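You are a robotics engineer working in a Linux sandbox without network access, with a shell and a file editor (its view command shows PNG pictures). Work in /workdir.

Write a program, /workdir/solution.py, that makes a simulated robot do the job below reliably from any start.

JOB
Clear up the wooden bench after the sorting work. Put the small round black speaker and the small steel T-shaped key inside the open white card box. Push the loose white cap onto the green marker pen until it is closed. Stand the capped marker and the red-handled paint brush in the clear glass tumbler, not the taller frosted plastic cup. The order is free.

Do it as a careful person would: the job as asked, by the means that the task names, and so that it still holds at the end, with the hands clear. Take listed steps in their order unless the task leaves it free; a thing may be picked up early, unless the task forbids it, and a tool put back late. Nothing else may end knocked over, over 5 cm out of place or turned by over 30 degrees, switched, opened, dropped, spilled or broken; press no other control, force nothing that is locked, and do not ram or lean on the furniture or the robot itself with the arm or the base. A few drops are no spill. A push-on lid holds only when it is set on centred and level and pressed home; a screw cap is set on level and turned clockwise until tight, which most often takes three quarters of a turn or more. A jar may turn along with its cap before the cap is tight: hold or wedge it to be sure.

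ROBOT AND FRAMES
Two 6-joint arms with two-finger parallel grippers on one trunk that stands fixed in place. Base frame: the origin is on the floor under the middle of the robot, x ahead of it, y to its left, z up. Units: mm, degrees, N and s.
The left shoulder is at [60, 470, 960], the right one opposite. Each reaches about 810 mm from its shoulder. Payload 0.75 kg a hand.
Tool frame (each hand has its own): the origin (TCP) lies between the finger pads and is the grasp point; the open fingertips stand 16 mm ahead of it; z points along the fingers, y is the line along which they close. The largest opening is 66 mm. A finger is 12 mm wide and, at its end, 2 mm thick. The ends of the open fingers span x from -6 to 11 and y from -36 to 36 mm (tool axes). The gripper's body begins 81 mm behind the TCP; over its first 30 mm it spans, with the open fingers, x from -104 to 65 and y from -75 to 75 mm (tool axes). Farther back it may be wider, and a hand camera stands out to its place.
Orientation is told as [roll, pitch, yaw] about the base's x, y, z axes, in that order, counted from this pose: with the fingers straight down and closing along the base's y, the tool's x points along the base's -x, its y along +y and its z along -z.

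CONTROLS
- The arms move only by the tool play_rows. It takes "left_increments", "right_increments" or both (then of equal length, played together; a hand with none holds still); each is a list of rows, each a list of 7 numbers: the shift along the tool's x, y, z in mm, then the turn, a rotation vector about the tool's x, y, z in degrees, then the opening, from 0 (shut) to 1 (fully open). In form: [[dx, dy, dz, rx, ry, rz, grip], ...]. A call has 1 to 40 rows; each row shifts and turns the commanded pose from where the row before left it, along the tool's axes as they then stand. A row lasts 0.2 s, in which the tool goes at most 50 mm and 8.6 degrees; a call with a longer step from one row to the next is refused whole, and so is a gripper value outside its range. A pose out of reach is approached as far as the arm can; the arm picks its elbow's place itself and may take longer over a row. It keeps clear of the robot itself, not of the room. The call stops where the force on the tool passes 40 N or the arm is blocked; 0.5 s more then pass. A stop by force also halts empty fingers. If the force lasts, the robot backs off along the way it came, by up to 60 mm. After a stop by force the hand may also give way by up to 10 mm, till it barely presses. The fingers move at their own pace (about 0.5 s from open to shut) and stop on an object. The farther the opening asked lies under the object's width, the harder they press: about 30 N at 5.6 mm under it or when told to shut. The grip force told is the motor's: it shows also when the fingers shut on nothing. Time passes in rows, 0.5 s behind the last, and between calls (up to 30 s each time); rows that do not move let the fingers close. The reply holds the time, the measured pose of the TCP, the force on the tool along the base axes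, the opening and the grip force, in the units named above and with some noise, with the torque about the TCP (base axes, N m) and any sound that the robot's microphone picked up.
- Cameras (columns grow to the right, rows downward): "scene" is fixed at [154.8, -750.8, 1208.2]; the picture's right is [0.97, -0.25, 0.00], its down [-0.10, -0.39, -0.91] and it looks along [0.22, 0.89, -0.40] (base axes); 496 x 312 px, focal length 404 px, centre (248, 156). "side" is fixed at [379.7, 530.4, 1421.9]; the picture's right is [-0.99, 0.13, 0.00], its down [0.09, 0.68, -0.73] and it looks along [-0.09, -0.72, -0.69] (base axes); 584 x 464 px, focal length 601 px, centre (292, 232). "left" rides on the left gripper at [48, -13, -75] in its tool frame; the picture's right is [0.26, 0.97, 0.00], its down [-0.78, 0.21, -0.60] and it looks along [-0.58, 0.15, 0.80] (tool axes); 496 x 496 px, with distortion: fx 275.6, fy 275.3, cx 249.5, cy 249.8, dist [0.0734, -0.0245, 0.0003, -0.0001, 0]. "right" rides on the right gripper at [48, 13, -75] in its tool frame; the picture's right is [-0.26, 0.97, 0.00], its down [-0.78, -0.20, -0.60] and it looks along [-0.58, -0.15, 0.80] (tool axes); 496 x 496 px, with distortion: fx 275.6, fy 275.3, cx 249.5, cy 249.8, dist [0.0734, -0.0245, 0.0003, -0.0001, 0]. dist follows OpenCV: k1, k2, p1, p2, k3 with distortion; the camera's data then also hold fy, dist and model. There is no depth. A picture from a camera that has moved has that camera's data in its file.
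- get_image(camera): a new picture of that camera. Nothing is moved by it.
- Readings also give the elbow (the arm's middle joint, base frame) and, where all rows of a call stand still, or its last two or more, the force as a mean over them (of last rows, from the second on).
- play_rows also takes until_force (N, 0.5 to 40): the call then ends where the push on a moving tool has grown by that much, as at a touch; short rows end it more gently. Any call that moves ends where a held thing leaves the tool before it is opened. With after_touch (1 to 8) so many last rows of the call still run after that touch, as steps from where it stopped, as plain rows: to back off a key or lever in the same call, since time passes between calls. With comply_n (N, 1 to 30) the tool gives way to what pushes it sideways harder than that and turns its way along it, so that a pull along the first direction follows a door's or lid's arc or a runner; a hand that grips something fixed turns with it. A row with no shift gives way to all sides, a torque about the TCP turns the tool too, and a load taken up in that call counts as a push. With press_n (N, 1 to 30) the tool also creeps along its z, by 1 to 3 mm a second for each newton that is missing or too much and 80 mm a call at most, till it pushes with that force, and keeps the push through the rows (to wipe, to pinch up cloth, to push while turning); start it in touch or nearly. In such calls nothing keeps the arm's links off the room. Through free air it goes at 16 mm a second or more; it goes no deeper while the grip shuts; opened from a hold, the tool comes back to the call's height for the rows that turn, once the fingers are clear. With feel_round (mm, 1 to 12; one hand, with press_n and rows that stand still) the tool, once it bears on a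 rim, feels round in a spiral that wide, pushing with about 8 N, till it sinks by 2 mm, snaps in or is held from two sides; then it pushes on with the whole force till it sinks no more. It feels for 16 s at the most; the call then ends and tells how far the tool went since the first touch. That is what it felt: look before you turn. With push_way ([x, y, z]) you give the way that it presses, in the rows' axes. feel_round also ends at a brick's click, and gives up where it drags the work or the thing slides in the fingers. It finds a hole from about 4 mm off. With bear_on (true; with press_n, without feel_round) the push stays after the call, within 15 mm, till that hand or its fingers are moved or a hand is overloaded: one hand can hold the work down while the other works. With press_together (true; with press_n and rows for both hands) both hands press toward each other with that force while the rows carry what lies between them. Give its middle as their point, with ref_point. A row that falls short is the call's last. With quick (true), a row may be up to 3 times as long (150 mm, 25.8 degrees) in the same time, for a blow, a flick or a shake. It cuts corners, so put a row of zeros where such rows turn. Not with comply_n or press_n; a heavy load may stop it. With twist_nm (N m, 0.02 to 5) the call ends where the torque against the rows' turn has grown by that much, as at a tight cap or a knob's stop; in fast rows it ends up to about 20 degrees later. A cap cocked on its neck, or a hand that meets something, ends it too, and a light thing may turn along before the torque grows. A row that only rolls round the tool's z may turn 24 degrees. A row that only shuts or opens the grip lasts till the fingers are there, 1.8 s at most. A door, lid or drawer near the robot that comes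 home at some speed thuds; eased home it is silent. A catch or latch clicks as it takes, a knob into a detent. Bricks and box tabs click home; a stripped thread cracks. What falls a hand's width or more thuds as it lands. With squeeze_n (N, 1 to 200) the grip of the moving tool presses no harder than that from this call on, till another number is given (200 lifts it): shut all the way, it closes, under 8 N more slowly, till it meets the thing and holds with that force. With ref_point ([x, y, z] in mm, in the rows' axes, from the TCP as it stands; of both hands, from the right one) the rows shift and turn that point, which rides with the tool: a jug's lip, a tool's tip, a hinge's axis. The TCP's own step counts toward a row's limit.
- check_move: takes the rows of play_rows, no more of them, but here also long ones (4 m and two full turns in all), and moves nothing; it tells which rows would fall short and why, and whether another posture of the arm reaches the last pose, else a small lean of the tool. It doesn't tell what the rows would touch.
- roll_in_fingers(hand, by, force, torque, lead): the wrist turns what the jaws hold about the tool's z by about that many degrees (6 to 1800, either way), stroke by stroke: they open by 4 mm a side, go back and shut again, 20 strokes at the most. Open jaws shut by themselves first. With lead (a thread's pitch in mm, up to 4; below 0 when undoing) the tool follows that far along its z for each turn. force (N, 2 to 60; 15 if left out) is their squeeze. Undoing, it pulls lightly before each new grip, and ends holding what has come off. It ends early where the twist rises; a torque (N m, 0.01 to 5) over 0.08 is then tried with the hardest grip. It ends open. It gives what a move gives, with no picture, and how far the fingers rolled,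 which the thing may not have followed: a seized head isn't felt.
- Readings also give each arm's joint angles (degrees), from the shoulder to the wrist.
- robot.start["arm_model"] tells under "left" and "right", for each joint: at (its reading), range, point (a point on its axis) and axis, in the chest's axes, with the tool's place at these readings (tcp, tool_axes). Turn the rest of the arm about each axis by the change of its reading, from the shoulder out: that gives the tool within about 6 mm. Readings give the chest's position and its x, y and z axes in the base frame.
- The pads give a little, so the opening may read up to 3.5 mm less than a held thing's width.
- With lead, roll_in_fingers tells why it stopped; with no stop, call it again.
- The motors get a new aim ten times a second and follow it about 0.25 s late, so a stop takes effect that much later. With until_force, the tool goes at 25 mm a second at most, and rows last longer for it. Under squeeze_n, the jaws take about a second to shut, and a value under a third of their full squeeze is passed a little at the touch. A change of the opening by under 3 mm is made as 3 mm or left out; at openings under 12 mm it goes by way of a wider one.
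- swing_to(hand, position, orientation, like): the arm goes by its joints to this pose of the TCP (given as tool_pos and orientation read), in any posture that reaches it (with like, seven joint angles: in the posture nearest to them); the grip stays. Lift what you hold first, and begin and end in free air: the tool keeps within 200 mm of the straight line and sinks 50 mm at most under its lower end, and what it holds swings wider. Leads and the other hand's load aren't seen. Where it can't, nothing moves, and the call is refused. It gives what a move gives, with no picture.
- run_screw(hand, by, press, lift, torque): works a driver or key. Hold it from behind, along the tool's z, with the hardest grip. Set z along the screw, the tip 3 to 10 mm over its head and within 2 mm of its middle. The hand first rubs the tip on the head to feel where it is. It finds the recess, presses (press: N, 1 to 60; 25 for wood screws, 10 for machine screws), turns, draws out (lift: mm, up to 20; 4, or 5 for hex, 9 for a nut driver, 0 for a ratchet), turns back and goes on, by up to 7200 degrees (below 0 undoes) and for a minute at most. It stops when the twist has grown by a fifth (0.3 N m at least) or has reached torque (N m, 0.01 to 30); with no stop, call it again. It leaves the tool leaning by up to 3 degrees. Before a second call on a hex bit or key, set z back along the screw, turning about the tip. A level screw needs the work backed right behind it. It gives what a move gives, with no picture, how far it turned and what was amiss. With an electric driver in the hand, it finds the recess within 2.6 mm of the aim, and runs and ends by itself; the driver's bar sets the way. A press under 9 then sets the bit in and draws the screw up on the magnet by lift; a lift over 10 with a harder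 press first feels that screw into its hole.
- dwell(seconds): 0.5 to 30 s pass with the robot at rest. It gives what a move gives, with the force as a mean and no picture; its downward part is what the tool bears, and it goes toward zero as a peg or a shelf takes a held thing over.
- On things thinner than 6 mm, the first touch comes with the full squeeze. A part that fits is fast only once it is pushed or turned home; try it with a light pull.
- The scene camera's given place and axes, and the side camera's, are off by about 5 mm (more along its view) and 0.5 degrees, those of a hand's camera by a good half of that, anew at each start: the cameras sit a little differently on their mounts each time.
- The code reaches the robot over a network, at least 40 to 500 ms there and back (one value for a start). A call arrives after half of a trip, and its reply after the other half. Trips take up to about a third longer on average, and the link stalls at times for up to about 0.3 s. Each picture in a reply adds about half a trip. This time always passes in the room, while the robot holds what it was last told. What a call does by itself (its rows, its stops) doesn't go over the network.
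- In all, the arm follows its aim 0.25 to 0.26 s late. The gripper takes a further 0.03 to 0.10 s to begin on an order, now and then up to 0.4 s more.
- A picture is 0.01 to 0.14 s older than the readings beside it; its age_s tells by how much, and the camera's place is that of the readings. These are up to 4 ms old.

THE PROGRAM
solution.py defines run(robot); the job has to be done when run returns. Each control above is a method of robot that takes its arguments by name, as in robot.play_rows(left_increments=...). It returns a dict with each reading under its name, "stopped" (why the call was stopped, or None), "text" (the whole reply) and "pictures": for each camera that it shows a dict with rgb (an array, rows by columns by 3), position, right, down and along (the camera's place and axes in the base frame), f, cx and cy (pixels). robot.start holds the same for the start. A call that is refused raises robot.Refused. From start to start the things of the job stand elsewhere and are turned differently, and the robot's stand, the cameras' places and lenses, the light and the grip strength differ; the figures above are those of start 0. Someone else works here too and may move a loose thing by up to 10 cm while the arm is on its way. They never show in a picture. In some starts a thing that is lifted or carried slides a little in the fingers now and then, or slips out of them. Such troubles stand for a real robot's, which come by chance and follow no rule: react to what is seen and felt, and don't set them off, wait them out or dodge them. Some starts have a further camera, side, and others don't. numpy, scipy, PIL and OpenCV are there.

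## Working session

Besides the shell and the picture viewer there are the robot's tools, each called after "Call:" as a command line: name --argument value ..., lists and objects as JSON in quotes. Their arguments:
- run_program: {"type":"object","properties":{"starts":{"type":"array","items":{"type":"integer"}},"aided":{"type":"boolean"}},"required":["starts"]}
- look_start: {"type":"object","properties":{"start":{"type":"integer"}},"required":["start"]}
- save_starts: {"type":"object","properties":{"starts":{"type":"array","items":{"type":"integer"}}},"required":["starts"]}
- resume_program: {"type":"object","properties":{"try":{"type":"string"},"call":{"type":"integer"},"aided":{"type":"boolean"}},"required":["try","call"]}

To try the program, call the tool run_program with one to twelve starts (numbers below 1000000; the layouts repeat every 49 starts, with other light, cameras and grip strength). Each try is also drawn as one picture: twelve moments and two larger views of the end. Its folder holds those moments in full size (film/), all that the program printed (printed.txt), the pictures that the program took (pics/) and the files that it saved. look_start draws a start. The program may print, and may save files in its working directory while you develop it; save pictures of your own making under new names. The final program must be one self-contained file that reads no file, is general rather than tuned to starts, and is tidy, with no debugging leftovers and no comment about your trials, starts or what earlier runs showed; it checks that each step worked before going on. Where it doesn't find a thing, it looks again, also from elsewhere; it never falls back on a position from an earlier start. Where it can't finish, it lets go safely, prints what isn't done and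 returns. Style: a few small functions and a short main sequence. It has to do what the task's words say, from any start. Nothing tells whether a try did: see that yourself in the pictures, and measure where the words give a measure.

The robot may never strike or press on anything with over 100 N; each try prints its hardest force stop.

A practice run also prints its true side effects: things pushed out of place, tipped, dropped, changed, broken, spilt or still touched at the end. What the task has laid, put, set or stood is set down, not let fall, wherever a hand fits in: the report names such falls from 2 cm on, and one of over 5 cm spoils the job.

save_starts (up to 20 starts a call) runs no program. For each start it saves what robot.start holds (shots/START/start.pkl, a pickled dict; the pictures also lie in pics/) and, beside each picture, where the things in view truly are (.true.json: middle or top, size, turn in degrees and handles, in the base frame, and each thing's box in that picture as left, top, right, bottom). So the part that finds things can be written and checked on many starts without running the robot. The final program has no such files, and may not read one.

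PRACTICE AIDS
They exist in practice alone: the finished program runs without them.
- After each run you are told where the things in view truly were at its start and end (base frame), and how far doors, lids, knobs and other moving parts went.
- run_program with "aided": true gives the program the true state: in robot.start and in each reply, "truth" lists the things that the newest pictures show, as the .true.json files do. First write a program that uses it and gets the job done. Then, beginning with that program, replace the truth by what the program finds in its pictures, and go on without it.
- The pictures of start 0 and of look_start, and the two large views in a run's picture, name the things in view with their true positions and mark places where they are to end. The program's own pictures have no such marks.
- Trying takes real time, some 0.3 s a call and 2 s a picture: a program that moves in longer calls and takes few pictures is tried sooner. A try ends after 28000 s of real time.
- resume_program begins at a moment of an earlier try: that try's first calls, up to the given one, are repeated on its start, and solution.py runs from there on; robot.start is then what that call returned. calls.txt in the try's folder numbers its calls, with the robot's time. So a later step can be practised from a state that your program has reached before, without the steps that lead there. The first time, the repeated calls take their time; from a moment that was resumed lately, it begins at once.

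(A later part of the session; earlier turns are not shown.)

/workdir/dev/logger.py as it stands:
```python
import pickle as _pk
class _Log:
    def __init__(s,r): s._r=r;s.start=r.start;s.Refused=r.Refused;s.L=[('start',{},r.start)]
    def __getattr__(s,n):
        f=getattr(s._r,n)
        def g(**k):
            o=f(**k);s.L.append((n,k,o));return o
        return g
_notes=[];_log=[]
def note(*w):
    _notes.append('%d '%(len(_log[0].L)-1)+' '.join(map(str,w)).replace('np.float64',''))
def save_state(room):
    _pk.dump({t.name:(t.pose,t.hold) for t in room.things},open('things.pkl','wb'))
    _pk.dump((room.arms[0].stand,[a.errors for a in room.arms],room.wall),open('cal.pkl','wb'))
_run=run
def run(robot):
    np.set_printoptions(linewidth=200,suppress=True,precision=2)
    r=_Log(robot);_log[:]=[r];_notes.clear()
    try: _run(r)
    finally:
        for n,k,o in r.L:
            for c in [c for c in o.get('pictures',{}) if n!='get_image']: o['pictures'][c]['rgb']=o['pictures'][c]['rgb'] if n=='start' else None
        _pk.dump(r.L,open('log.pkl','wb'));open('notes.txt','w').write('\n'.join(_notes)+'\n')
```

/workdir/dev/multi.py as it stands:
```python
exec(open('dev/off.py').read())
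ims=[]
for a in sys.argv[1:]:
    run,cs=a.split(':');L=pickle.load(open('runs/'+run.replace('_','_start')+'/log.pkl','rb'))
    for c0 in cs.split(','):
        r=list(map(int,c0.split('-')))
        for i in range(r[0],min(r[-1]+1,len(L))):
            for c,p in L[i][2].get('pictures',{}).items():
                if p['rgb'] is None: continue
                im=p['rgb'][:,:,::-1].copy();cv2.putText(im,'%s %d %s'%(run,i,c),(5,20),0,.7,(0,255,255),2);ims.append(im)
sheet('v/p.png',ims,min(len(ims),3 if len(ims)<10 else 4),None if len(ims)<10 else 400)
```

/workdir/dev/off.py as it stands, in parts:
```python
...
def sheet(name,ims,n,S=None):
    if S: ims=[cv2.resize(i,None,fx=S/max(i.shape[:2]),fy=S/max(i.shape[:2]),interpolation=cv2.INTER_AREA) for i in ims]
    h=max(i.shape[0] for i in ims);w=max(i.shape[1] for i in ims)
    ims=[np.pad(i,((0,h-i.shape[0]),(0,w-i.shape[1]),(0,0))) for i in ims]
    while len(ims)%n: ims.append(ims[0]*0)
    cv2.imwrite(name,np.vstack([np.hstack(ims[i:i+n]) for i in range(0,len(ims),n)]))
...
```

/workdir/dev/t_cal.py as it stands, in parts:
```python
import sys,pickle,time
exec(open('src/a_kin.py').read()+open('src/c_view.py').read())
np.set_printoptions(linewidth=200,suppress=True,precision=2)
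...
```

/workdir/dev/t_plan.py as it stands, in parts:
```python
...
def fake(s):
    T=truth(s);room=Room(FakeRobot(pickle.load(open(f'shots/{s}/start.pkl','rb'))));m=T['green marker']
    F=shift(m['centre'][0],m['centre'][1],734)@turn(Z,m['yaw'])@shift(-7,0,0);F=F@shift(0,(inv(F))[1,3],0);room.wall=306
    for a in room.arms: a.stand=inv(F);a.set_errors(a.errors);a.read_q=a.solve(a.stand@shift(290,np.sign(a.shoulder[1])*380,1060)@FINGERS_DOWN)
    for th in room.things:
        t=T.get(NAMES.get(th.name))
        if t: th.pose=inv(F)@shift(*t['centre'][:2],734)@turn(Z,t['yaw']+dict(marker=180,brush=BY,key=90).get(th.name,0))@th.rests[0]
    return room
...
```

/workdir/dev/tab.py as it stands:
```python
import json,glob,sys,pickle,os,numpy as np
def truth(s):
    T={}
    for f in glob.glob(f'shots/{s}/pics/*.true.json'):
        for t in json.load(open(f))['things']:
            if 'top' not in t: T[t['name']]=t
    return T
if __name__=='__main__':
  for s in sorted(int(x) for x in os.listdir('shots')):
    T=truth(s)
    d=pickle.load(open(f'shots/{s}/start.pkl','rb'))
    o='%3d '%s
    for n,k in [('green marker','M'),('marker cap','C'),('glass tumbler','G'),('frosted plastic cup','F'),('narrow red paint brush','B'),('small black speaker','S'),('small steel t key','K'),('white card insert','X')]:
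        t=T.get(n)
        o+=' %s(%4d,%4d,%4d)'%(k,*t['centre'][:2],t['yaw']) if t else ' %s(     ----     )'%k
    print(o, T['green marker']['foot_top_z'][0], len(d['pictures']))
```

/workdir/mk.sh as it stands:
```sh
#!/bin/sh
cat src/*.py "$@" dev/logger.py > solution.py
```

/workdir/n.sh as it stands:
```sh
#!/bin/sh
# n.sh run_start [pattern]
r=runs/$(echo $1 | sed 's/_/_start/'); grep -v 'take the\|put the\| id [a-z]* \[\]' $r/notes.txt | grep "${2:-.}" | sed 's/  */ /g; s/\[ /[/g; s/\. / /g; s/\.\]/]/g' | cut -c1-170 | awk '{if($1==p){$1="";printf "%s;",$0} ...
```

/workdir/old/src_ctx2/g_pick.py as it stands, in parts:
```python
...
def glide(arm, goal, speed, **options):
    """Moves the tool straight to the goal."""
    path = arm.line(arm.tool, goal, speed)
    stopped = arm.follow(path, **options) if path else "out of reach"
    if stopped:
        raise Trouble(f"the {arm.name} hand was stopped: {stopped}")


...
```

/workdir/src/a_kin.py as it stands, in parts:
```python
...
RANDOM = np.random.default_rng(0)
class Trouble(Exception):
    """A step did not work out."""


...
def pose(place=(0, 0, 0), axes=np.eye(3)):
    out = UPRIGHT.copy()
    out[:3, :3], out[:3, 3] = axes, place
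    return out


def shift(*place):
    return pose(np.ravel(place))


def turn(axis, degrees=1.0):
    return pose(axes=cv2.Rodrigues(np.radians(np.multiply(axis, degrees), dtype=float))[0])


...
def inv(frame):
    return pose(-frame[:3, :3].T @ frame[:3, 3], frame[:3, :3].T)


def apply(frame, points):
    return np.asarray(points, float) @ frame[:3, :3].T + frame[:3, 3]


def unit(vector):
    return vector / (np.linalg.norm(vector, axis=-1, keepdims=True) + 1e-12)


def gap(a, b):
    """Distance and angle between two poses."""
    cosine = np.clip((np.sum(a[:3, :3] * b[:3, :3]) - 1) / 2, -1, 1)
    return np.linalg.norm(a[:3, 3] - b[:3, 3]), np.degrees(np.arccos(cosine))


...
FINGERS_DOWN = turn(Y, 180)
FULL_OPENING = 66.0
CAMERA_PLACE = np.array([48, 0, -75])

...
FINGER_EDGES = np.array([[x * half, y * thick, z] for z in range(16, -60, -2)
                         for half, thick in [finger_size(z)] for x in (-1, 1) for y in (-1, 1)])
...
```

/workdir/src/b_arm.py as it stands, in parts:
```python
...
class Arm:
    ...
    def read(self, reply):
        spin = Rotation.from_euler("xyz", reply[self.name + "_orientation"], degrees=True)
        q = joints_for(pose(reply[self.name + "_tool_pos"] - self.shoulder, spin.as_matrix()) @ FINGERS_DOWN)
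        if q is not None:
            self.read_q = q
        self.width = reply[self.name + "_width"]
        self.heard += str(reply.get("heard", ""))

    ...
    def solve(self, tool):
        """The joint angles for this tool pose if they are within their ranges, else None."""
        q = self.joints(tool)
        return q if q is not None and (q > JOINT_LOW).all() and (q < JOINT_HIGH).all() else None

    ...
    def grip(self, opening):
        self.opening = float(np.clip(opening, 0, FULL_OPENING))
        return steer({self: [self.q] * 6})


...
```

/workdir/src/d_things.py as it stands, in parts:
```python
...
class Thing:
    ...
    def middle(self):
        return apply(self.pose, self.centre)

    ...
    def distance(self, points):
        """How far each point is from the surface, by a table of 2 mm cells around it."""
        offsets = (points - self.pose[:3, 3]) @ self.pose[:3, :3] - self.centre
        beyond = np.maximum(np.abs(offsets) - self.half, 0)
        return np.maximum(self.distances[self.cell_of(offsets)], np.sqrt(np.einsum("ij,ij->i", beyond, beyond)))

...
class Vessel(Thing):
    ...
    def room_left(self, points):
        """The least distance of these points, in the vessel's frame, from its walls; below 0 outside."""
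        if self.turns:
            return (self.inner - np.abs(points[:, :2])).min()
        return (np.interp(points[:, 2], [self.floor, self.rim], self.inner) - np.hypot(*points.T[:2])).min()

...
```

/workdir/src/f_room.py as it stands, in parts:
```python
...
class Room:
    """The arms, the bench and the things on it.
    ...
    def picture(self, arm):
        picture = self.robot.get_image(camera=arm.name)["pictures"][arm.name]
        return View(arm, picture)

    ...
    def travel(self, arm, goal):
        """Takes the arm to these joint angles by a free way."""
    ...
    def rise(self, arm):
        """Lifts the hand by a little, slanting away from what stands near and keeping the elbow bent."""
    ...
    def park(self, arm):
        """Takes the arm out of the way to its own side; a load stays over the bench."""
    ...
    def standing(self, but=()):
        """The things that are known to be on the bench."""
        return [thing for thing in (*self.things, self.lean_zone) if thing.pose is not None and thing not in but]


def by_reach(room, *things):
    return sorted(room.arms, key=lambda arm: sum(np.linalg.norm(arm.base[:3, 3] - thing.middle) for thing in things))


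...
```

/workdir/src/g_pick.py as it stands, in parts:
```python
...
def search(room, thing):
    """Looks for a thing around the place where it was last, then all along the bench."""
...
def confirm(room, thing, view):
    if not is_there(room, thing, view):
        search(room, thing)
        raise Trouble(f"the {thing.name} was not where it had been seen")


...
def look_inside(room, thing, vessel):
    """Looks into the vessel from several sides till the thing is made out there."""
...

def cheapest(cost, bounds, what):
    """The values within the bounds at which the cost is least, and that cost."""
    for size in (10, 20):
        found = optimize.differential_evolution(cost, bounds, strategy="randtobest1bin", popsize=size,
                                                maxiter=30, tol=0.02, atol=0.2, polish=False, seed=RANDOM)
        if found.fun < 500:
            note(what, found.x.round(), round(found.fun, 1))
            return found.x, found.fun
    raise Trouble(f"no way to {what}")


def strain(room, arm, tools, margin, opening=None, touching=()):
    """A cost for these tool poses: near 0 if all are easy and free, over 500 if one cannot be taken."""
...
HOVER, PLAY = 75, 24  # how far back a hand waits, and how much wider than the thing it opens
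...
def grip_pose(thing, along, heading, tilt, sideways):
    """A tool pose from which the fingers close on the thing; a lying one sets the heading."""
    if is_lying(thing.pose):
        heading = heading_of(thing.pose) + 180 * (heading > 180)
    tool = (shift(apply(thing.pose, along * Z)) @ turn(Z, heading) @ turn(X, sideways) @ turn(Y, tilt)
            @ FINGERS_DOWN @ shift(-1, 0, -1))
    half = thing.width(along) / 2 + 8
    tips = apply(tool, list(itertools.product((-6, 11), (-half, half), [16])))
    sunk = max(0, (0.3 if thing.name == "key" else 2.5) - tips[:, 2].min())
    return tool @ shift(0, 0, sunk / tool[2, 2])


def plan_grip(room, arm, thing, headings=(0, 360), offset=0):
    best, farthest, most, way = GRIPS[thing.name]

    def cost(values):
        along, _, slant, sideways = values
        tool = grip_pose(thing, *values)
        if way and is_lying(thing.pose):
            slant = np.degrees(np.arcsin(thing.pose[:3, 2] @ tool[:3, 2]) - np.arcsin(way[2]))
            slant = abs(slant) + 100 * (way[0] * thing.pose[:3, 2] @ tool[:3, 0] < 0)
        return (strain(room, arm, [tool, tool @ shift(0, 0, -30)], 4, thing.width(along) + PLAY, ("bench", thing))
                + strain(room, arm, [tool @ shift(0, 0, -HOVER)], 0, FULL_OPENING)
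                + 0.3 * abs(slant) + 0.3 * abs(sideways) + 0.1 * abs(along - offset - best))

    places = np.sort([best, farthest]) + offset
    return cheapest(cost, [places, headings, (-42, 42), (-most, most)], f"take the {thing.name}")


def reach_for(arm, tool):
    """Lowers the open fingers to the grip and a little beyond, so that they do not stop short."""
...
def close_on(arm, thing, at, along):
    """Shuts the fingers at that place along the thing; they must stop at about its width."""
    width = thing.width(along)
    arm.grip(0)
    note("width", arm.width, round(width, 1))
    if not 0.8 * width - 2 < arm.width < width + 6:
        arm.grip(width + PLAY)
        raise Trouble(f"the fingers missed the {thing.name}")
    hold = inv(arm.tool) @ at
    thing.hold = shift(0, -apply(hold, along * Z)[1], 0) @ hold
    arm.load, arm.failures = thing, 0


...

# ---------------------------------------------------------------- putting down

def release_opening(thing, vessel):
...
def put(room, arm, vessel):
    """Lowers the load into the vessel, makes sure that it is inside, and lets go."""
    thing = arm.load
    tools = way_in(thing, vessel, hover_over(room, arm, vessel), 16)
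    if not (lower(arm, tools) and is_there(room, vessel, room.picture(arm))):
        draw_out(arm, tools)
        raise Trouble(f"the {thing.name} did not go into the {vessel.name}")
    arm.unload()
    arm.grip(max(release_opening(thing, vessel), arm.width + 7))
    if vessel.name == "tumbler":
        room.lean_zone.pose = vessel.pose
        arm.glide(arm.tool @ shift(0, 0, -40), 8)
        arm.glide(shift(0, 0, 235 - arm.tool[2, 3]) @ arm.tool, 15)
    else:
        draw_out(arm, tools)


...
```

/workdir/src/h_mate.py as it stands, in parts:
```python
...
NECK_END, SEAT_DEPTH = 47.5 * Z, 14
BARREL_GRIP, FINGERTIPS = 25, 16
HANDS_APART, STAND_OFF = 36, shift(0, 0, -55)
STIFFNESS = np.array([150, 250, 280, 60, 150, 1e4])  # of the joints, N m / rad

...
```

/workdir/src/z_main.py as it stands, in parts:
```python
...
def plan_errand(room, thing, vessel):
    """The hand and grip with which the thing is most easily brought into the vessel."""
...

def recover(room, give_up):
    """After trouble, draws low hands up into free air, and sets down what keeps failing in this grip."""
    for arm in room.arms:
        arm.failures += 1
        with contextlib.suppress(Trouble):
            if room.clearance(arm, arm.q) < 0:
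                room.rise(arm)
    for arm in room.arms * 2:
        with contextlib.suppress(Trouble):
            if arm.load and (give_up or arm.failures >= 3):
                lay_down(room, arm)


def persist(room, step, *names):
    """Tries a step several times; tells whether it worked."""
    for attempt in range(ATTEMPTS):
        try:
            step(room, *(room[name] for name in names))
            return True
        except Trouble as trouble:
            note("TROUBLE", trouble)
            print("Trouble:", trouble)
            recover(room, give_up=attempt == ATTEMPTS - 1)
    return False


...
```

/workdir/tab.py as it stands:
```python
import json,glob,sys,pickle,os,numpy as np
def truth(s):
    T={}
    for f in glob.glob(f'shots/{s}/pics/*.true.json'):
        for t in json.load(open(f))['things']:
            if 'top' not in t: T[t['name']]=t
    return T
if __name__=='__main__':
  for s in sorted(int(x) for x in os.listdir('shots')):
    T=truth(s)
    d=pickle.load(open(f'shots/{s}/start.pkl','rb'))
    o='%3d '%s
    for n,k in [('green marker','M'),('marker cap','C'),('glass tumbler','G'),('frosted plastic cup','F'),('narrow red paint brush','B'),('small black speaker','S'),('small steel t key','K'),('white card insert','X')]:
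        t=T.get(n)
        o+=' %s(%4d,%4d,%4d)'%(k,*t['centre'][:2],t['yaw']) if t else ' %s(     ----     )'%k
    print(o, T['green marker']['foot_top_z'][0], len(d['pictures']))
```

```bash
cd /workdir; export OMP_NUM_THREADS=1; cat > dev/t_mc.py <<'E'
import sys
ARGS=sys.argv[1:];__name__='x';exec(open('dev/t_plan.py').read())
def flat(t): return apply(t.pose,t.points[::7])[:,:2]
def disturbed(seed):
    R=np.random.default_rng(seed)
    while True:
        s=int(R.integers(49));room=fake(s)
        if any(t.pose is None for t in room.things if t.name!='capped marker'): continue
        th=room[R.choice(['key','speaker','brush','marker','cap','box','tumbler'])];p0=th.pose
        for _ in range(50):
            a=R.uniform(0,6.283);th.pose=shift(R.uniform(30,100)*np.array([np.cos(a),np.sin(a),0]))@p0;P=flat(th)
            if P[:,0].min()<5 or P[:,0].max()>room.wall-5: continue
            if all(cdist(P,flat(o)).min()>10 and not(o.name=='box' and o.room_left(apply(inv(o.pose),th.middle)[None])>0) and not(th.name=='box' and th.room_left(apply(inv(th.pose),o.middle)[None])>0) for o in room.standing([th])): return s,room,th
def marker_in(room):
    ve=room['tumbler'];a=RANDOM.uniform(0,360);t=RANDOM.uniform(0,15)
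    room['capped marker'].pose=ve.pose@turn(Z,a)@shift(28-77*np.tan(np.radians(t)),0,18)@turn(Y,t)@shift(0,0,53.5)
if not os.environ.get('LIB'):
  for seed in range(int(ARGS[0]),int(ARGS[1])):
    s,room,mv=disturbed(seed);o='%d s%d moved %s'%(seed,s,mv.name);t0=time.time()
    for n,v in (('key','box'),('speaker','box'),('marker',None),('cap',None),('brush','tumbler')):
        th=room[n]
        if n=='brush': marker_in(room)
        near=min((cdist(flat(th),flat(room[k])).min(),k) for k in('box','tumbler','cup'))
        if mv is th or mv.name==v or (mv.name==near[1] and near[0]<70):
            try:
                if v: plan_errand(room,th,room[v])
                else:
                    ca,ma=by_reach(room,room['tumbler'])
                    if n=='cap': plan_grip(room,ca,th)
                    else:
                        try: plan_grip(room,ma,th)
                        except Trouble: plan_grip(room,ca,th,offset=HANDS_APART)
            except Trouble as e: o+=' | FAIL %s near %s %.0f at %s'%(n,near[1],near[0],th.middle[:2].round())
        if n!='marker': th.pose=None
        if n=='cap': room['marker'].pose=None
    print(o,round(time.time()-t0),flush=True)
E
(timeout 560 python3 dev/t_mc.py 0 400 > /tmp/mc0.txt 2>&1 &) ; timeout 560 python3 dev/t_mc.py 400 800 > /tmp/mc1.txt 2>&1; sleep 2; cat /tmp/mc0.txt /tmp/mc1.txt | wc -l; grep -h FAIL /tmp/mc0.txt /tmp/mc1.txt | cut -c1-130
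```

```text
167
72 s46 moved box | FAIL speaker near box 168 at [  68. -195.] 35
415 s17 moved box | FAIL key near box 11 at [ 178. -121.] 9
440 s6 moved tumbler | FAIL brush near tumbler 18 at [ 72. 209.] 27
456 s17 moved marker | FAIL marker near box 13 at [51.  1.] 2
```

```bash
cd /workdir; export OMP_NUM_THREADS=1; python3 - <<'E'
def sub(f,a,b):
    s=open(f).read();assert s.count(a)==1,(f,a,s.count(a));open(f,'w').write(s.replace(a,b))
sub('src/a_kin.py','''    """A step did not work out."""
''','''    """A step did not work out; cramped is a thing that cannot be taken where it lies."""

    def __init__(self, text, cramped=None):
        super().__init__(text)
        self.cramped = cramped
''')
sub('src/a_kin.py',"FULL_OPENING = 66.0\n","FULL_OPENING, FINGERTIPS = 66.0, 16\n")
sub('src/h_mate.py',"BARREL_GRIP, FINGERTIPS = 25, 16\nHANDS_APART, STAND_OFF = 36, shift(0, 0, -55)\n","BARREL_GRIP, HANDS_APART, STAND_OFF = 25, 36, shift(0, 0, -55)\n")
sub('src/g_pick.py',"def cheapest(cost, bounds, what):","def cheapest(cost, bounds, what, cramped=None):")
sub('src/g_pick.py','raise Trouble(f"no way to {what}")','raise Trouble(f"no way to {what}", cramped)')
sub('src/g_pick.py','f"take the {thing.name}")','f"take the {thing.name}", thing)')
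sub('src/g_pick.py',"(-half, half), [16])","(-half, half), [FINGERTIPS])")
sub('src/z_main.py','to the {vessel.name}")\n    return min','to the {vessel.name}", thing)\n    return min')
sub('src/g_pick.py','''        arm.grip(width + PLAY)
        raise Trouble(f"the fingers missed''','''        arm.glide(arm.tool @ shift(0, 0, -5), 3)
        arm.grip(width + PLAY)
        raise Trouble(f"the fingers missed''')
sub('src/g_pick.py','''# ---------------------------------------------------------------- putting down
''','''# ---------------------------------------------------------------- pushing a thing out of a tight place

def stroke(thing, heading, behind, length, spin, *tilt):
    """The first and last tool pose of a push through the thing's middle, and how far the thing goes."""
    way = turn(Z, heading)[:3, 0]
    ray = thing.middle * [1, 1, 0] + 3 * Z - np.outer(np.arange(100), way)
    edge = ray[np.nonzero(thing.distance(ray) < 6)[0].max(initial=0)] * [1, 1, 0]
    tool = turn([*tilt, 0]) @ turn(Z, spin) @ FINGERS_DOWN @ shift(0, 0, -FINGERTIPS)
    tool = shift(edge + (1 - apply(tool, FINGER_EDGES)[:, 2].min()) * Z) @ tool
    return shift(-behind * way) @ tool, shift(length * way) @ tool, length * way


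def plan_push(room, arm, thing):
    """A stroke that leaves the thing on the bench, clear of the others and nearer to both arms."""
    def cost(values):
        first, last, run = stroke(thing, *values)
        passed = apply(thing.pose, thing.samples) + np.linspace(0.15 * run, run, 8)[:, None]
        near = np.min([other.distance(passed.reshape(-1, 3)) for other in room.standing([thing])], axis=0)
        fault = max(0, 4 - near.min(), 15 - passed[-1, :, 0].min(), passed[-1, :, 0].max() + 15 - room.wall)
        cramp = np.maximum(70 - near[-len(thing.samples):], 0).mean()
        return (500 * (fault > 0) + 5 * fault + cramp + 0.15 * abs(thing.middle[1] + run[1])
                + 0.2 * np.hypot(*values[4:]) + 0.05 * values[2]
                + strain(room, arm, [first @ shift(0, 0, -back) for back in (0, 30, HOVER)], 2, 0, ("bench",))
                + strain(room, arm, [shift(-run / 2) @ last, last], 2, 0, ("bench", thing)))

    bounds = [(0, 360), (0, 15), (20, 100), (0, 360), (-35, 35), (-35, 35)]
    return cheapest(cost, bounds, f"push the {thing.name} clear")[0]


def push_clear(room, arm, thing):
    """Pushes the thing along the bench with shut fingertips, and finds it again."""
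    values = plan_push(room, arm, thing)
    room.park(arm.other)
    arm.grip(0)
    room.travel(arm, arm.solve(stroke(thing, *values)[0] @ shift(0, 0, -HOVER)))
    confirm(room, thing, room.picture(arm))
    first, last, run = stroke(thing, *values)
    reach_for(arm, first)
    thing.last_pose, thing.pose = shift(run) @ thing.pose, None
    arm.glide(last, 4)
    arm.glide(shift(12 * Z - 6 * unit(run)) @ arm.tool, 4)
    room.rise(arm)
    arm.grip(FULL_OPENING)
    search(room, thing)


# ---------------------------------------------------------------- putting down
''')
sub('src/z_main.py','''def recover(room, give_up):
    """After trouble, draws low hands up into free air, and sets down what keeps failing in this grip."""
''','''def recover(room, cramped, give_up):
    """Draws low hands up into free air, makes room, and sets down what keeps failing in this grip."""
''')
sub('src/z_main.py','''    for arm in room.arms * 2:
''','''    for arm in by_reach(room, cramped) if cramped and not give_up else ():
        with contextlib.suppress(Trouble):
            if cramped.pose is not None and not arm.load:
                push_clear(room, arm, cramped)
                break
    for arm in room.arms * 2:
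''')
sub('src/z_main.py',"recover(room, give_up=","recover(room, trouble.cramped, give_up=")
E
cat > dev/t_push.py <<'E'
import sys,os
os.environ['LIB']='1';A=sys.argv[1:];exec(open('dev/t_mc.py').read())
VES=dict(key='box',speaker='box',brush='tumbler')
def feasible(room,th):
    try:
        if th.name in VES: plan_errand(room,th,room[VES[th.name]])
        else:
            ca,ma=by_reach(room,room['tumbler'])
            try: plan_grip(room,ma,th)
            except Trouble: plan_grip(room,ca,th,offset=HANDS_APART)
        return True
    except Trouble: return False
for a in A:
    seed,n=a.split(':');s,room,mv=disturbed(int(seed));th=room[n];t0=time.time()
    for k in ('key','speaker','cap','marker'):
        if k==n or (n,k)==('marker','cap'): break
        room[k].pose=None
    if n=='brush': marker_in(room)
    o=a+' at %s'%th.middle.round()
    for _ in range(3):
        if feasible(room,th): o+=' OK';break
        for arm in by_reach(room,th):
            try: v=plan_push(room,arm,th)
            except Trouble: o+=' nopush';continue
            th.pose=shift(stroke(th,*v)[2])@th.pose;o+=' push %s %s'%(arm.name,out[-1]);break
    print(o,round(time.time()-t0),flush=True)
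E
python3 dev/t_push.py 72:speaker 415:key & python3 dev/t_push.py 440:brush 456:marker; wait
```

```text
440:brush at [ 72. 209.   6.] push left [265.  14.  96. 263.   7. -26.] 40.0 OK 33
456:marker at [51.  1.  9.] push left [267.  14.  99. 357.  -7. -16.] 31.9 OK 8
72:speaker at [  68. -195.    8.] push right [ 76.  14. 100. 348.  15.  -0.] 27.9 push right [ 91.  14. 100. 353.  18. -11.] 16.5 push left [305.  15.  21. 198. -12. -16.] 13.2 84
415:key at [ 178. -121.    3.] push right [352.   6.  81. 286.  19.  -6.] 33.5 push right [ 90.  14.  61. 125.  20. -22.] 25.1 push right [269.  12.  26.  58.  29. -20.] 33.9 24
```

```bash
cd /workdir; export OMP_NUM_THREADS=1; cat > dev/t_map.py <<'E'
import sys,os
os.environ['LIB']='1';A=sys.argv[1:];exec(open('dev/t_mc.py').read())
ims=[]
for a in A:
    s,room,mv=disturbed(int(a));im=np.full((420,800,3),255,'u1')
    px=lambda p:(int(400-p[1]),int(330-p[0]))
    cv2.rectangle(im,px((0,390)),px((306,-390)),(0,0,0),1)
    for t in room.standing():
        for p in flat(t): cv2.circle(im,px(p),1,(255,0,0) if t is mv else (0,0,0),-1)
        cv2.putText(im,t.name,px(t.middle),0,.4,(0,0,255),1)
    cv2.putText(im,a+' '+str([b.base[:3,3].round() for b in room.arms]),(5,400),0,.5,(0,0,0),1);ims.append(im)
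sheet('v/p.png',ims,2)
E
python3 dev/t_map.py 72 415
```

```text
(no output)
```

View /workdir/v/p.png

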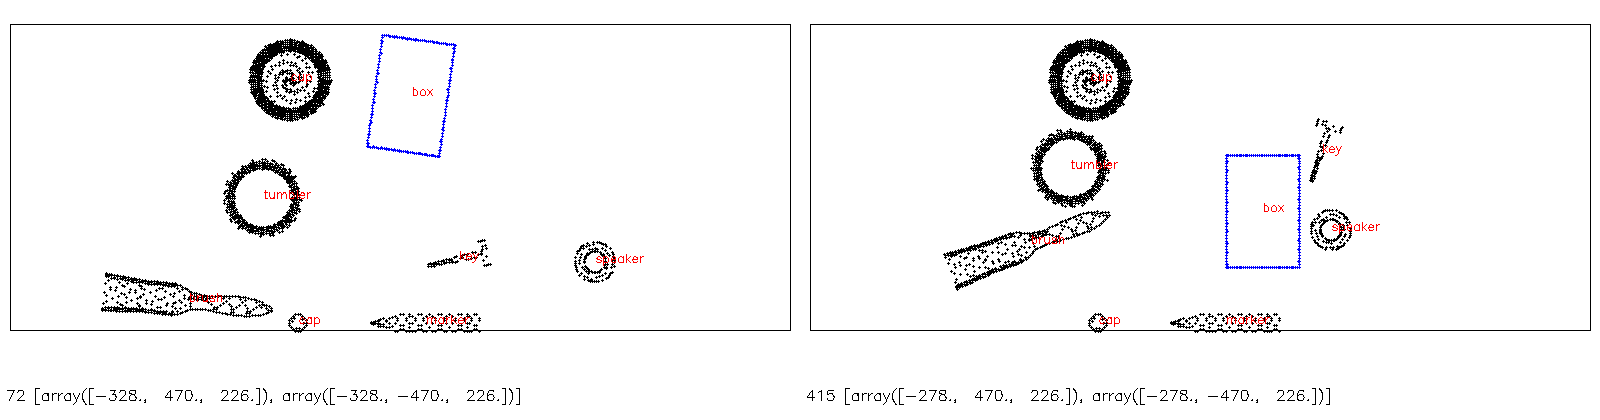

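```bash
cd /workdir; export OMP_NUM_THREADS=1; python3 - <<'E'
def sub(f,a,b):
    s=open(f).read();assert s.count(a)==1,(f,a,s.count(a));open(f,'w').write(s.replace(a,b))
sub('src/g_pick.py','''        cramp = np.maximum(70 - near[-len(thing.samples):], 0).mean()
        return (500 * (fault > 0) + 5 * fault + cramp + 0.15 * abs(thing.middle[1] + run[1])
                + 0.2 * np.hypot(*values[4:]) + 0.05 * values[2]
''','''        cramp, end = np.maximum(70 - near[-len(thing.samples):], 0).mean(), thing.middle + run
        return (500 * (fault > 0) + 5 * fault + cramp + 0.1 * abs(end[1]) + 0.4 * max(end[0] - 140, 0)
                + 0.2 * np.hypot(*values[4:]) + 0.05 * values[2]
''')
E
cat > dev/t_push2.py <<'E'
import sys,os
B=sys.argv[1:];sys.argv=sys.argv[:1];exec(open('dev/t_push.py').read())
for seed in range(int(B[0]),int(B[1])):
    s,room,mv=disturbed(seed);t0=time.time()
    for n in('key','speaker','marker','brush'):
        th=room[n]
        near=min((cdist(flat(th),flat(room[k])).min(),k) for k in('box','tumbler','cup'))
        if near[0]<30 and (mv is th or mv.name==near[1]): break
    else: continue
    for k in ('key','speaker','cap','marker'):
        if k==n or (n,k)==('marker','cap'): break
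        room[k].pose=None
    if n=='brush': marker_in(room)
    o='%d:%s near %s %.0f at %s'%(seed,n,near[1],near[0],th.middle[:2].round())
    for _ in range(4):
        if feasible(room,th): o+=' OK';break
        for arm in by_reach(room,th):
            try: v=plan_push(room,arm,th)
            except Trouble: o+=' nopush';continue
            th.pose=shift(stroke(th,*v)[2])@th.pose;o+=' push %s %s'%(arm.name[0],v[[0,2]].round());break
    print(o,round(time.time()-t0),flush=True)
E
python3 dev/t_push.py 415:key; (timeout 520 python3 dev/t_push2.py 1000 2000 > /tmp/mc0.txt 2>&1 &) ; timeout 520 python3 dev/t_push2.py 2000 3000 > /tmp/mc1.txt 2>&1; sleep 2; cat /tmp/mc0.txt /tmp/mc1.txt | wc -l; grep -h push /tmp/mc0.txt /tmp/mc1.txt | cut -c1-170
```

```text
415:key at [ 178. -121.    3.] push right [250.  11. 100. 298.  20.   4.] 41.4 OK 13
135
1058:key near box 15 at [150. -69.] push r [101.  71.] OK 22
1060:brush near tumbler 24 at [ 65. 293.] push l [221.  45.] OK 28
1186:brush near tumbler 13 at [ 87. 119.] push l [279.  74.] OK 13
1315:key near box 25 at [ 127. -161.] push r [286.  39.] push r [140.  42.] push r [276.  34.] push r [277.  20.] 40
2124:brush near tumbler 16 at [ 89. 167.] push l [233.  87.] OK 33
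2156:marker near box 15 at [  7. -25.] nopush push l [280. 100.] OK 26
2176:brush near tumbler 11 at [ 92. 221.] push l [221.  80.] OK 28
```

```bash
cd /workdir; export OMP_NUM_THREADS=1; python3 dev/t_map.py 1315 2156; cat dev/only_cap.py; cat dev/inject.py | head -40; grep -n "" runs/028_start151/calls.txt | sed -n '203,208p' | cut -c1-150
```

```text
PROBE=True;ATTEMPTS=3
def run(robot):
    room = Room(robot)
    persist(room, take_stock) and persist(room, cap_marker, "marker", "cap", "capped marker") and persist(room, stow, "capped marker", "tumbler")
    persist(room, park_both)

_steer=steer
_inj={}
def steer(aims,**o):
    for arm,stops in aims.items():
        if 'plan' not in _inj:
            h=int(abs(arm.robot.start['left_tool_pos'][0])*10+abs(arm.robot.start['right_tool_pos'][1])*10)
            r=np.random.default_rng(h);_inj['plan']={n:int(r.integers(0,3)) for n in r.permutation(INJECT)[:NINJ]};_inj['r']=r
            print('inject plan',_inj['plan'])
        n=arm.load.name if arm.load else None
        if n in _inj['plan'] and len(aims)==1 and arm.opening==0 and len(stops)>6 and gap(links(stops[0])[2],links(stops[-1])[2])[0]>30:
            _inj['plan'][n]-=1
            if _inj['plan'][n]<0:
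                del _inj['plan'][n];k=int(_inj['r'].integers(3,len(stops)-1))
                _steer({arm:stops[:k]});print('inject',n,arm.held_at[:3,3].round())
                for o in (min((arm.width+8)/66,1),0): arm.read(arm.robot.play_rows(**{arm.name+'_increments':[[0]*6+[o]]*5}))
                arm.check_load()
    return _steer(aims,**o)
203:203 550.5 s get_image
204:204 552.7 s play_rows
205:205 552.9 s get_image
206:206 586.8 s play_rows
```

View /workdir/v/p.png

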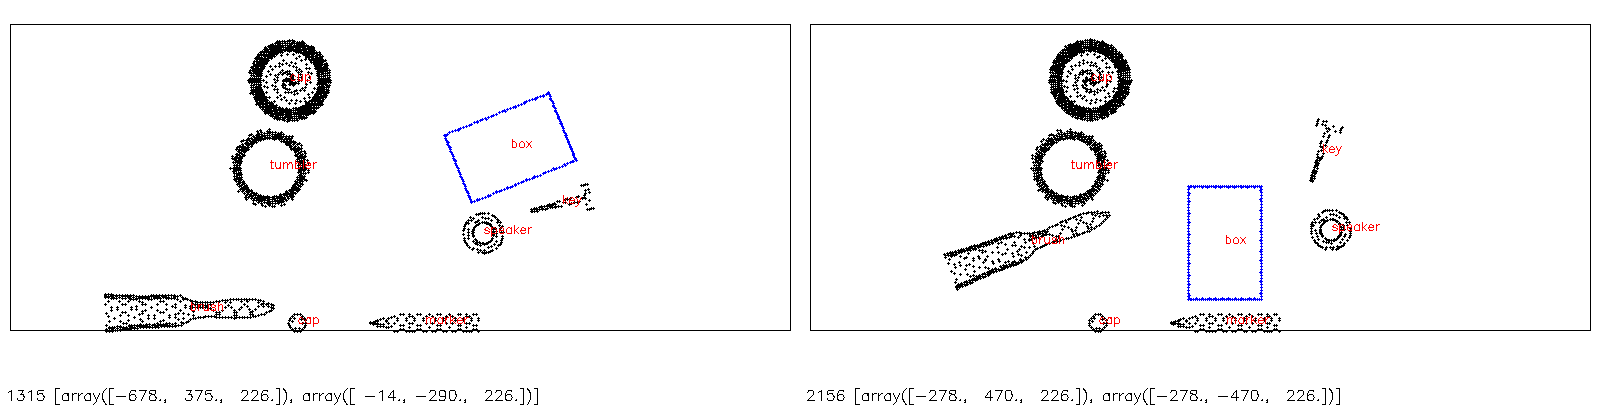

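```bash
cd /workdir; cat > dev/only_brush.py <<'E'

def run(robot):
    room = Room(robot)
    persist(room, take_stock)
    m=room["capped marker"];room["marker"].pose=room["cap"].pose=room["key"].pose=room["speaker"].pose=None
    m.last_pose=room["tumbler"].pose@shift(0,0,70)
    look_inside(room,m,room["tumbler"])
    print(persist(room, stow, "brush", "tumbler"))
    persist(room, park_both)
E
./mk.sh dev/only_brush.py
```

```text
(no output)
```

Call:
resume_program --try "028_start151" --call 206

```text
start 151: the program ran to its end; ended at 939 s after 115 calls; force stops 0; side effects: none; picture: runs/029_start151/film.png
truly, at the start (base frame, mm): small black speaker middle [427.0, -86.0, 742.0], turned 57.0 degrees; white card insert top [526.0, 23.0, 736.0], turned -150.0 degrees; small steel t key middle [516.0, -75.0, 738.0], turned -12.0 degrees; green marker middle [395.0, 25.0, 743.0], turned 0.0 degrees; glass tumbler middle [550.0, 180.0, 780.0], turned -90.0 degrees; narrow red paint brush middle [453.0, 293.0, 741.0], turned -84.0 degrees; marker cap middle [395.0, 152.0, 752.0], turned -90.0 degrees; black three-way socket wrench middle [565.0, 335.0, 742.0], turned -90.0 degrees; frosted plastic cup middle [638.0, 160.0, 797.0], turned -90.0 degrees; white card insert middle [526.0, 23.0, 763.0], turned -150.0 degrees; pale grey light switch middle [477.0, -252.0, 740.0], turned -73.0 degrees; black webbing strap middle [466.0, -288.0, 743.0], its own corners [[464.0, -415.0, 735.0], [456.0, -255.0, 747.0], [437.0, -232.0, 741.0], [434.0, -408.0, 735.0]], 88% lying open
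truly, at the end (base frame, mm): small black speaker middle [552.0, 24.0, 750.0], turned 65.0 degrees; white card insert top [526.0, 23.0, 736.0], turned -151.0 degrees; small steel t key middle [522.0, 27.0, 742.0], turned 41.0 degrees; green marker middle [549.0, 204.0, 800.0], turned 126.0 degrees; glass tumbler middle [550.0, 180.0, 780.0], turned -90.0 degrees; narrow red paint brush middle [560.0, 159.0, 818.0], turned -55.0 degrees; black webbing strap middle [466.0, -288.0, 743.0], its own corners [[464.0, -415.0, 735.0], [456.0, -255.0, 747.0], [437.0, -232.0, 741.0], [434.0, -408.0, 735.0]], 88% lying open; marker cap middle [549.0, 203.0, 853.0], turned 65.0 degrees; black power adapter middle [501.0, -489.0, 749.0], turned 176.0 degrees; pale grey light switch middle [477.0, -252.0, 740.0], turned -73.0 degrees; blue plastic clip middle [524.0, -531.0, 744.0], turned -178.0 degrees; big led bulb middle [570.0, -433.0, 765.0], turned -76.0 degrees; black three-way socket wrench middle [565.0, 335.0, 742.0], turned -90.0 degrees; round yellow sticker middle [518.0, -594.0, 762.0], its own corners [[505.0, -585.0, 762.0], [509.0, -607.0, 762.0], [535.0, -602.0, 762.0], [531.0, -580.0, 762.0]], 100% lying open; white power adapter middle [518.0, -593.0, 748.0], turned -79.0 degrees
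truly, parts that move: perfume bottle sprayer slides from 0 (shut) to 2 (open) mm: -0 at the start, -0 to -0 on the way, -0 at the end
Trouble: no hand can bring the brush to the tumbler
True
```

```bash
cd /workdir; ./n.sh 029_151 | cut -c1-1500; cat > dev/force_push.py <<'E'

def run(robot):
    room = Room(robot)
    persist(room, take_stock)
    for n in ("key","speaker","brush","marker","cap"):
        t=room[n];before=t.middle
        for arm in by_reach(room,t):
            try:
                push_clear(room,arm,t)
                print(n,'from',before.round(),'meant',apply(t.last_pose,t.centre).round(),'is',t.middle.round(),'turned',round(gap(t.pose,t.last_pose)[1]));break
            except Trouble as e: print(n,e);recover(room,None,False)
            if t.pose is None: break
    persist(room, park_both)
E
./mk.sh dev/force_push.py
```

```text
 |63 id brush [0.55]; id box [0.45, 0.05, 0.04]; id tumbler [0.46]; id cup [0.05, 0.04]; |65 look tumbler 0.89 [0.1 0.4]; |68 look tumbler 0.8 [1.1 0.5]; inside capped marker 0.85 [-3 12 13] 12; TROUBLE no hand can bring the brush to the tumbler; push the brush clear [196 11 52 232 -0 -15] 33.7; |72 look brush 0.98 [1.2 0.1]; |89 id brush [0.52]; |92 look brush 0.97 [0.5 0.1]; |96 at [0.8 -0.1 0.3]; |97 width 30.0 31.4; |99 load brush 0.87 [1.3 0.2] 2; |101 look tumbler 0.78 [1 0.4]; load brush 0.88 [0.9 0.5] 2; |103 put [1.9 0.8 7 ]; |104 put [-0.8 -1.6 -0.6]; |105 put [-0.5 0.6 -0.8]; |106 look tumbler 0.72 [0.5 0.8]; |111 look tumbler 0.94 [1.1 1.2]; |114 look tumbler 0.8 [1 0]; inside brush 0.75 [-14 13 13] 35;
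```

Call:
run_program --starts '[156,161,164]'

```text
start 156: the program ran to its end; ended at 481 s after 165 calls; force stops 1, the hardest at 40 N; side effects: none; picture: runs/030_start156/film.png
truly, at the start (base frame, mm): small black speaker middle [385.0, -139.0, 742.0], turned -131.0 degrees; white card insert top [584.0, -73.0, 736.0], turned -163.0 degrees; small steel t key middle [425.0, -207.0, 738.0], turned -165.0 degrees; green marker middle [345.0, -25.0, 743.0], turned 0.0 degrees; glass tumbler middle [500.0, 130.0, 780.0], turned -90.0 degrees; narrow red paint brush middle [407.0, 97.0, 741.0], turned -86.0 degrees; marker cap middle [345.0, 102.0, 752.0], turned -90.0 degrees; pale grey light switch middle [427.0, -302.0, 740.0], turned -73.0 degrees; black webbing strap middle [416.0, -338.0, 743.0], its own corners [[414.0, -465.0, 735.0], [406.0, -305.0, 747.0], [387.0, -282.0, 741.0], [384.0, -458.0, 735.0]], 88% lying open; frosted plastic cup middle [588.0, 110.0, 797.0], turned -90.0 degrees; black trim bar middle [570.0, -170.0, 741.0], turned 0.0 degrees; red perfume bottle middle [571.0, -271.0, 749.0], turned 35.0 degrees; white card insert middle [584.0, -73.0, 763.0], turned -163.0 degrees
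truly, at the end (base frame, mm): small black speaker middle [441.0, -92.0, 742.0], turned -124.0 degrees; white card insert top [584.0, -73.0, 736.0], turned -163.0 degrees; small steel t key middle [470.0, -200.0, 738.0], turned -173.0 degrees; green marker middle [355.0, -24.0, 743.0], turned -180.0 degrees; glass tumbler middle [500.0, 130.0, 780.0], turned -90.0 degrees; narrow red paint brush middle [411.0, 71.0, 741.0], turned -93.0 degrees; black webbing strap middle [416.0, -338.0, 743.0], its own corners [[414.0, -465.0, 735.0], [406.0, -305.0, 747.0], [387.0, -282.0, 741.0], [384.0, -458.0, 735.0]], 88% lying open; pale grey light switch middle [427.0, -302.0, 740.0], turned -73.0 degrees; marker cap middle [365.0, 200.0, 752.0], turned -111.0 degrees; black power adapter middle [451.0, -539.0, 749.0], turned 176.0 degrees; big led bulb middle [520.0, -483.0, 765.0], turned -76.0 degrees; black three-way socket wrench middle [515.0, 285.0, 742.0], turned -90.0 degrees; blue plastic clip middle [474.0, -581.0, 744.0], turned -178.0 degrees; blue bottle opener middle [546.0, -343.0, 736.0], turned -150.0 degrees; round yellow sticker middle [468.0, -644.0, 762.0], its own corners [[455.0, -635.0, 762.0], [459.0, -657.0, 762.0], [485.0, -652.0, 762.0], [481.0, -630.0, 762.0]], 100% lying open; red perfume bottle middle [571.0, -271.0, 749.0], turned 35.0 degrees
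truly, parts that move: perfume bottle sprayer slides from 0 (shut) to 2 (open) mm: -0 at the start, -0 to -0 on the way, -0 at the end
key from [  89. -212.    3.] meant [ 135. -199.    3.] is [ 134. -205.    3.] turned 9
speaker from [  49. -142.    8.] meant [ 98. -97.   8.] is [106. -95.   8.] turned 2
brush from [72. 94.  6.] meant [77. 55.  6.] is [76. 67.  6.] turned 7
marker the right hand was stopped: stopped in row 11 (right hand): the force on the tool passed its limit at 40 N (the readings are from after the stop); the commanded pose is now the measured one
cap from [ 9. 99. 18.] meant [ 24. 194.  18.] is [ 29. 195.  18.] turned 4

start 161: the program ran to its end; ended at 562 s after 191 calls; force stops 2, the hardest at 46 N; side effects: none; picture: runs/030_start161/film.png
truly, at the start (base frame, mm): small black speaker middle [413.0, -40.0, 742.0], turned 49.0 degrees; white card insert top [565.0, -41.0, 736.0], turned -172.0 degrees; small steel t key middle [439.0, -114.0, 738.0], turned 88.0 degrees; green marker middle [345.0, -25.0, 743.0], turned 0.0 degrees; glass tumbler middle [500.0, 130.0, 780.0], turned -90.0 degrees; narrow red paint brush middle [403.0, 202.0, 741.0], turned -86.0 degrees; marker cap middle [345.0, 102.0, 752.0], turned -90.0 degrees; frosted plastic cup middle [588.0, 110.0, 797.0], turned -90.0 degrees; black three-way socket wrench middle [515.0, 285.0, 742.0], turned -90.0 degrees; white card insert middle [565.0, -41.0, 763.0], turned -172.0 degrees; pale grey light switch middle [427.0, -302.0, 740.0], turned -73.0 degrees; black webbing strap middle [416.0, -338.0, 743.0], its own corners [[414.0, -465.0, 735.0], [406.0, -305.0, 747.0], [387.0, -282.0, 741.0], [384.0, -458.0, 735.0]], 88% lying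 open; black trim bar middle [570.0, -170.0, 741.0], turned 0.0 degrees
truly, at the end (base frame, mm): small black speaker middle [471.0, -75.0, 748.0], turned 40.0 degrees; white card insert top [565.0, -41.0, 736.0], turned -172.0 degrees; small steel t key middle [446.0, -151.0, 738.0], turned 106.0 degrees; green marker middle [351.0, -24.0, 743.0], turned 1.0 degrees; glass tumbler middle [500.0, 130.0, 780.0], turned -90.0 degrees; narrow red paint brush middle [405.0, 224.0, 741.0], turned -87.0 degrees; black webbing strap middle [416.0, -338.0, 743.0], its own corners [[414.0, -465.0, 735.0], [406.0, -305.0, 747.0], [387.0, -282.0, 741.0], [384.0, -458.0, 735.0]], 88% lying open; pale grey light switch middle [427.0, -302.0, 740.0], turned -73.0 degrees; black power adapter middle [451.0, -539.0, 749.0], turned 176.0 degrees; big led bulb middle [520.0, -483.0, 765.0], turned -76.0 degrees; black three-way socket wrench middle [515.0, 285.0, 742.0], turned -90.0 degrees; blue plastic clip middle [474.0, -581.0, 744.0], turned -178.0 degrees; blue bottle opener middle [546.0, -343.0, 736.0], turned -150.0 degrees; marker cap middle [345.0, 102.0, 752.0], turned -90.0 degrees; red perfume bottle middle [571.0, -271.0, 749.0], turned 35.0 degrees; round yellow sticker middle [468.0, -644.0, 762.0], its own corners [[455.0, -635.0, 762.0], [459.0, -657.0, 762.0], [485.0, -652.0, 762.0], [481.0, -630.0, 762.0]], 100% lying open
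truly, parts that move: perfume bottle sprayer slides from 0 (shut) to 2 (open) mm: -0 at the start, -0 to -0 on the way, -0 at the end
key from [ 102. -115.    3.] meant [  92. -156.    3.] is [ 109. -152.    3.] turned 17
speaker the speaker was not where it had been seen
speaker the speaker is not to be seen
brush from [ 66. 201.   6.] meant [ 66. 222.   6.] is [ 68. 223.   6.] turned 2
marker the right hand was stopped: stopped in row 15 (right hand): the force on the tool passed its limit at 40 N (the readings are from after the stop); the commanded pose is now the measured one
cap the left hand was stopped: stopped in row 11 (left hand): the force on the tool passed its limit at 46 N (the readings are from after the stop); the commanded pose is now the measured one

start 164: the program ran to its end; ended at 473 s after 170 calls; force stops 1, the hardest at 40 N; side effects: none; picture: runs/030_start164/film.png
truly, at the start (base frame, mm): small black speaker middle [438.0, -131.0, 742.0], turned -69.0 degrees; white card insert top [467.0, 25.0, 736.0], turned 0.0 degrees; small steel t key middle [516.0, -121.0, 738.0], turned -18.0 degrees; green marker middle [345.0, -25.0, 743.0], turned 0.0 degrees; glass tumbler middle [500.0, 130.0, 780.0], turned -90.0 degrees; narrow red paint brush middle [425.0, 169.0, 741.0], turned 110.0 degrees; marker cap middle [345.0, 102.0, 752.0], turned -90.0 degrees; white card insert middle [467.0, 25.0, 763.0], turned 0.0 degrees; frosted plastic cup middle [588.0, 110.0, 797.0], turned -90.0 degrees; black three-way socket wrench middle [515.0, 285.0, 742.0], turned -90.0 degrees; pale grey light switch middle [427.0, -302.0, 740.0], turned -73.0 degrees; black webbing strap middle [416.0, -338.0, 743.0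], its own corners [[414.0, -466.0, 735.0], [406.0, -305.0, 747.0], [387.0, -282.0, 741.0], [384.0, -459.0, 735.0]], 88% lying open
truly, at the end (base frame, mm): small black speaker middle [453.0, -180.0, 742.0], turned -68.0 degrees; white card insert top [467.0, 25.0, 736.0], turned 0.0 degrees; small steel t key middle [515.0, -108.0, 738.0], turned -34.0 degrees; green marker middle [352.0, -23.0, 743.0], turned 0.0 degrees; glass tumbler middle [500.0, 130.0, 780.0], turned -90.0 degrees; narrow red paint brush middle [394.0, 178.0, 741.0], turned 88.0 degrees; black webbing strap middle [416.0, -338.0, 743.0], its own corners [[414.0, -466.0, 735.0], [406.0, -305.0, 747.0], [387.0, -282.0, 741.0], [384.0, -459.0, 735.0]], 88% lying open; pale grey light switch middle [427.0, -302.0, 740.0], turned -73.0 degrees; black power adapter middle [451.0, -539.0, 749.0], turned 176.0 degrees; black three-way socket wrench middle [515.0, 285.0, 742.0], turned -90.0 degrees; big led bulb middle [520.0, -483.0, 765.0], turned -76.0 degrees; blue plastic clip middle [473.0, -581.0, 744.0], turned -178.0 degrees; blue bottle opener middle [545.0, -343.0, 736.0], turned -150.0 degrees; marker cap middle [345.0, 70.0, 752.0], turned -90.0 degrees; red perfume bottle middle [571.0, -271.0, 749.0], turned 35.0 degrees; round yellow sticker middle [468.0, -644.0, 762.0], its own corners [[455.0, -635.0, 762.0], [459.0, -657.0, 762.0], [485.0, -652.0, 762.0], [480.0, -630.0, 762.0]], 100% lying open
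truly, parts that move: perfume bottle sprayer slides from 0 (shut) to 2 (open) mm: -0 at the start, -0 to -0 on the way, -0 at the end
key from [ 178. -120.    3.] meant [139. -69.   3.] is [ 178. -107.    3.] turned 16
speaker from [ 100. -130.    8.] meant [  75. -130.    8.] is [ 115. -178.    8.] turned 1
brush from [ 89. 172.   6.] meant [ 63. 171.   6.] is [ 58. 181.   6.] turned 23
marker the right hand was stopped: stopped in row 15 (right hand): the force on the tool passed its limit at 40 N (the readings are from after the stop); the commanded pose is now the measured one
cap from [  8. 103.  18.] meant [24. 11. 18.] is [ 8. 71. 18.] turned 2
```

```bash
cd /workdir; export OMP_NUM_THREADS=1; ./n.sh 030_161 | cut -c1-1200; ./n.sh 030_164 | cut -c1-900; python3 dev/multi.py 030_161:84-112
```

```text
 |69 id marker [0.45, 0.19]; id brush [0.52]; id box [0.21]; id tumbler [0.7]; id cup [0.11]; id speaker [0.89]; id cap [0.59]; id key [0.32]; push the key clear [258 14 42 27 -0 -0] 18.4; |72 look key 0.82 [1.3 1.1]; |93 id key [0.49]; push the speaker clear [69 14 43 161 17 -8] 14.0; |97 look speaker 0.03 [6.4 0.6]; |110 id speaker [0.55]; push the speaker clear [270 14 22 331 -27 -22] 65.4; |114 look speaker 0.46 [12.8 3.6]; |150 push the brush clear [88 14 22 20 3 -6] 29.9; |153 look brush 0.93 [0.8 0.1]; |171 id brush [0.57]; push the marker clear [20 14 60 94 -0 -0] 4.6; |175 look marker 0.96 [0.4 0.2]; |180 push the cap clear [287 15 93 289 -8 -3] 8.0; |184 look cap 0.94 [1.8 5.2];
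 |66 id marker [0.54, 0.26]; id brush [0.68]; id box [0.32]; id tumbler [0.55]; id cup [0.07, 0.01]; id speaker [0.9]; id cap [0.51]; id key [0.28]; push the key clear [128 14 64 35 4 -7] 33.4; |69 look key 0.98 [0.6 1.4]; |92 id key [0.33]; push the speaker clear [183 15 24 111 14 13] 25.2; |95 look speaker 0.95 [1.5 1 ]; |113 id speaker [0.85]; push the brush clear [181 14 26 325 -14 -1] 32.3; |117 look brush 0.98 [0.4 0.1]; |134 id brush [0.62]; push the marker clear [32 15 20 294 -6 -1] 20.5; |138 look marker 0.81 [1.3 0.2]; |145 push the cap clear [280 15 94 271 -13 13] 31.1; |149 look cap 0.75 [1.1 1 ]; |169 id cap [0.38];
```

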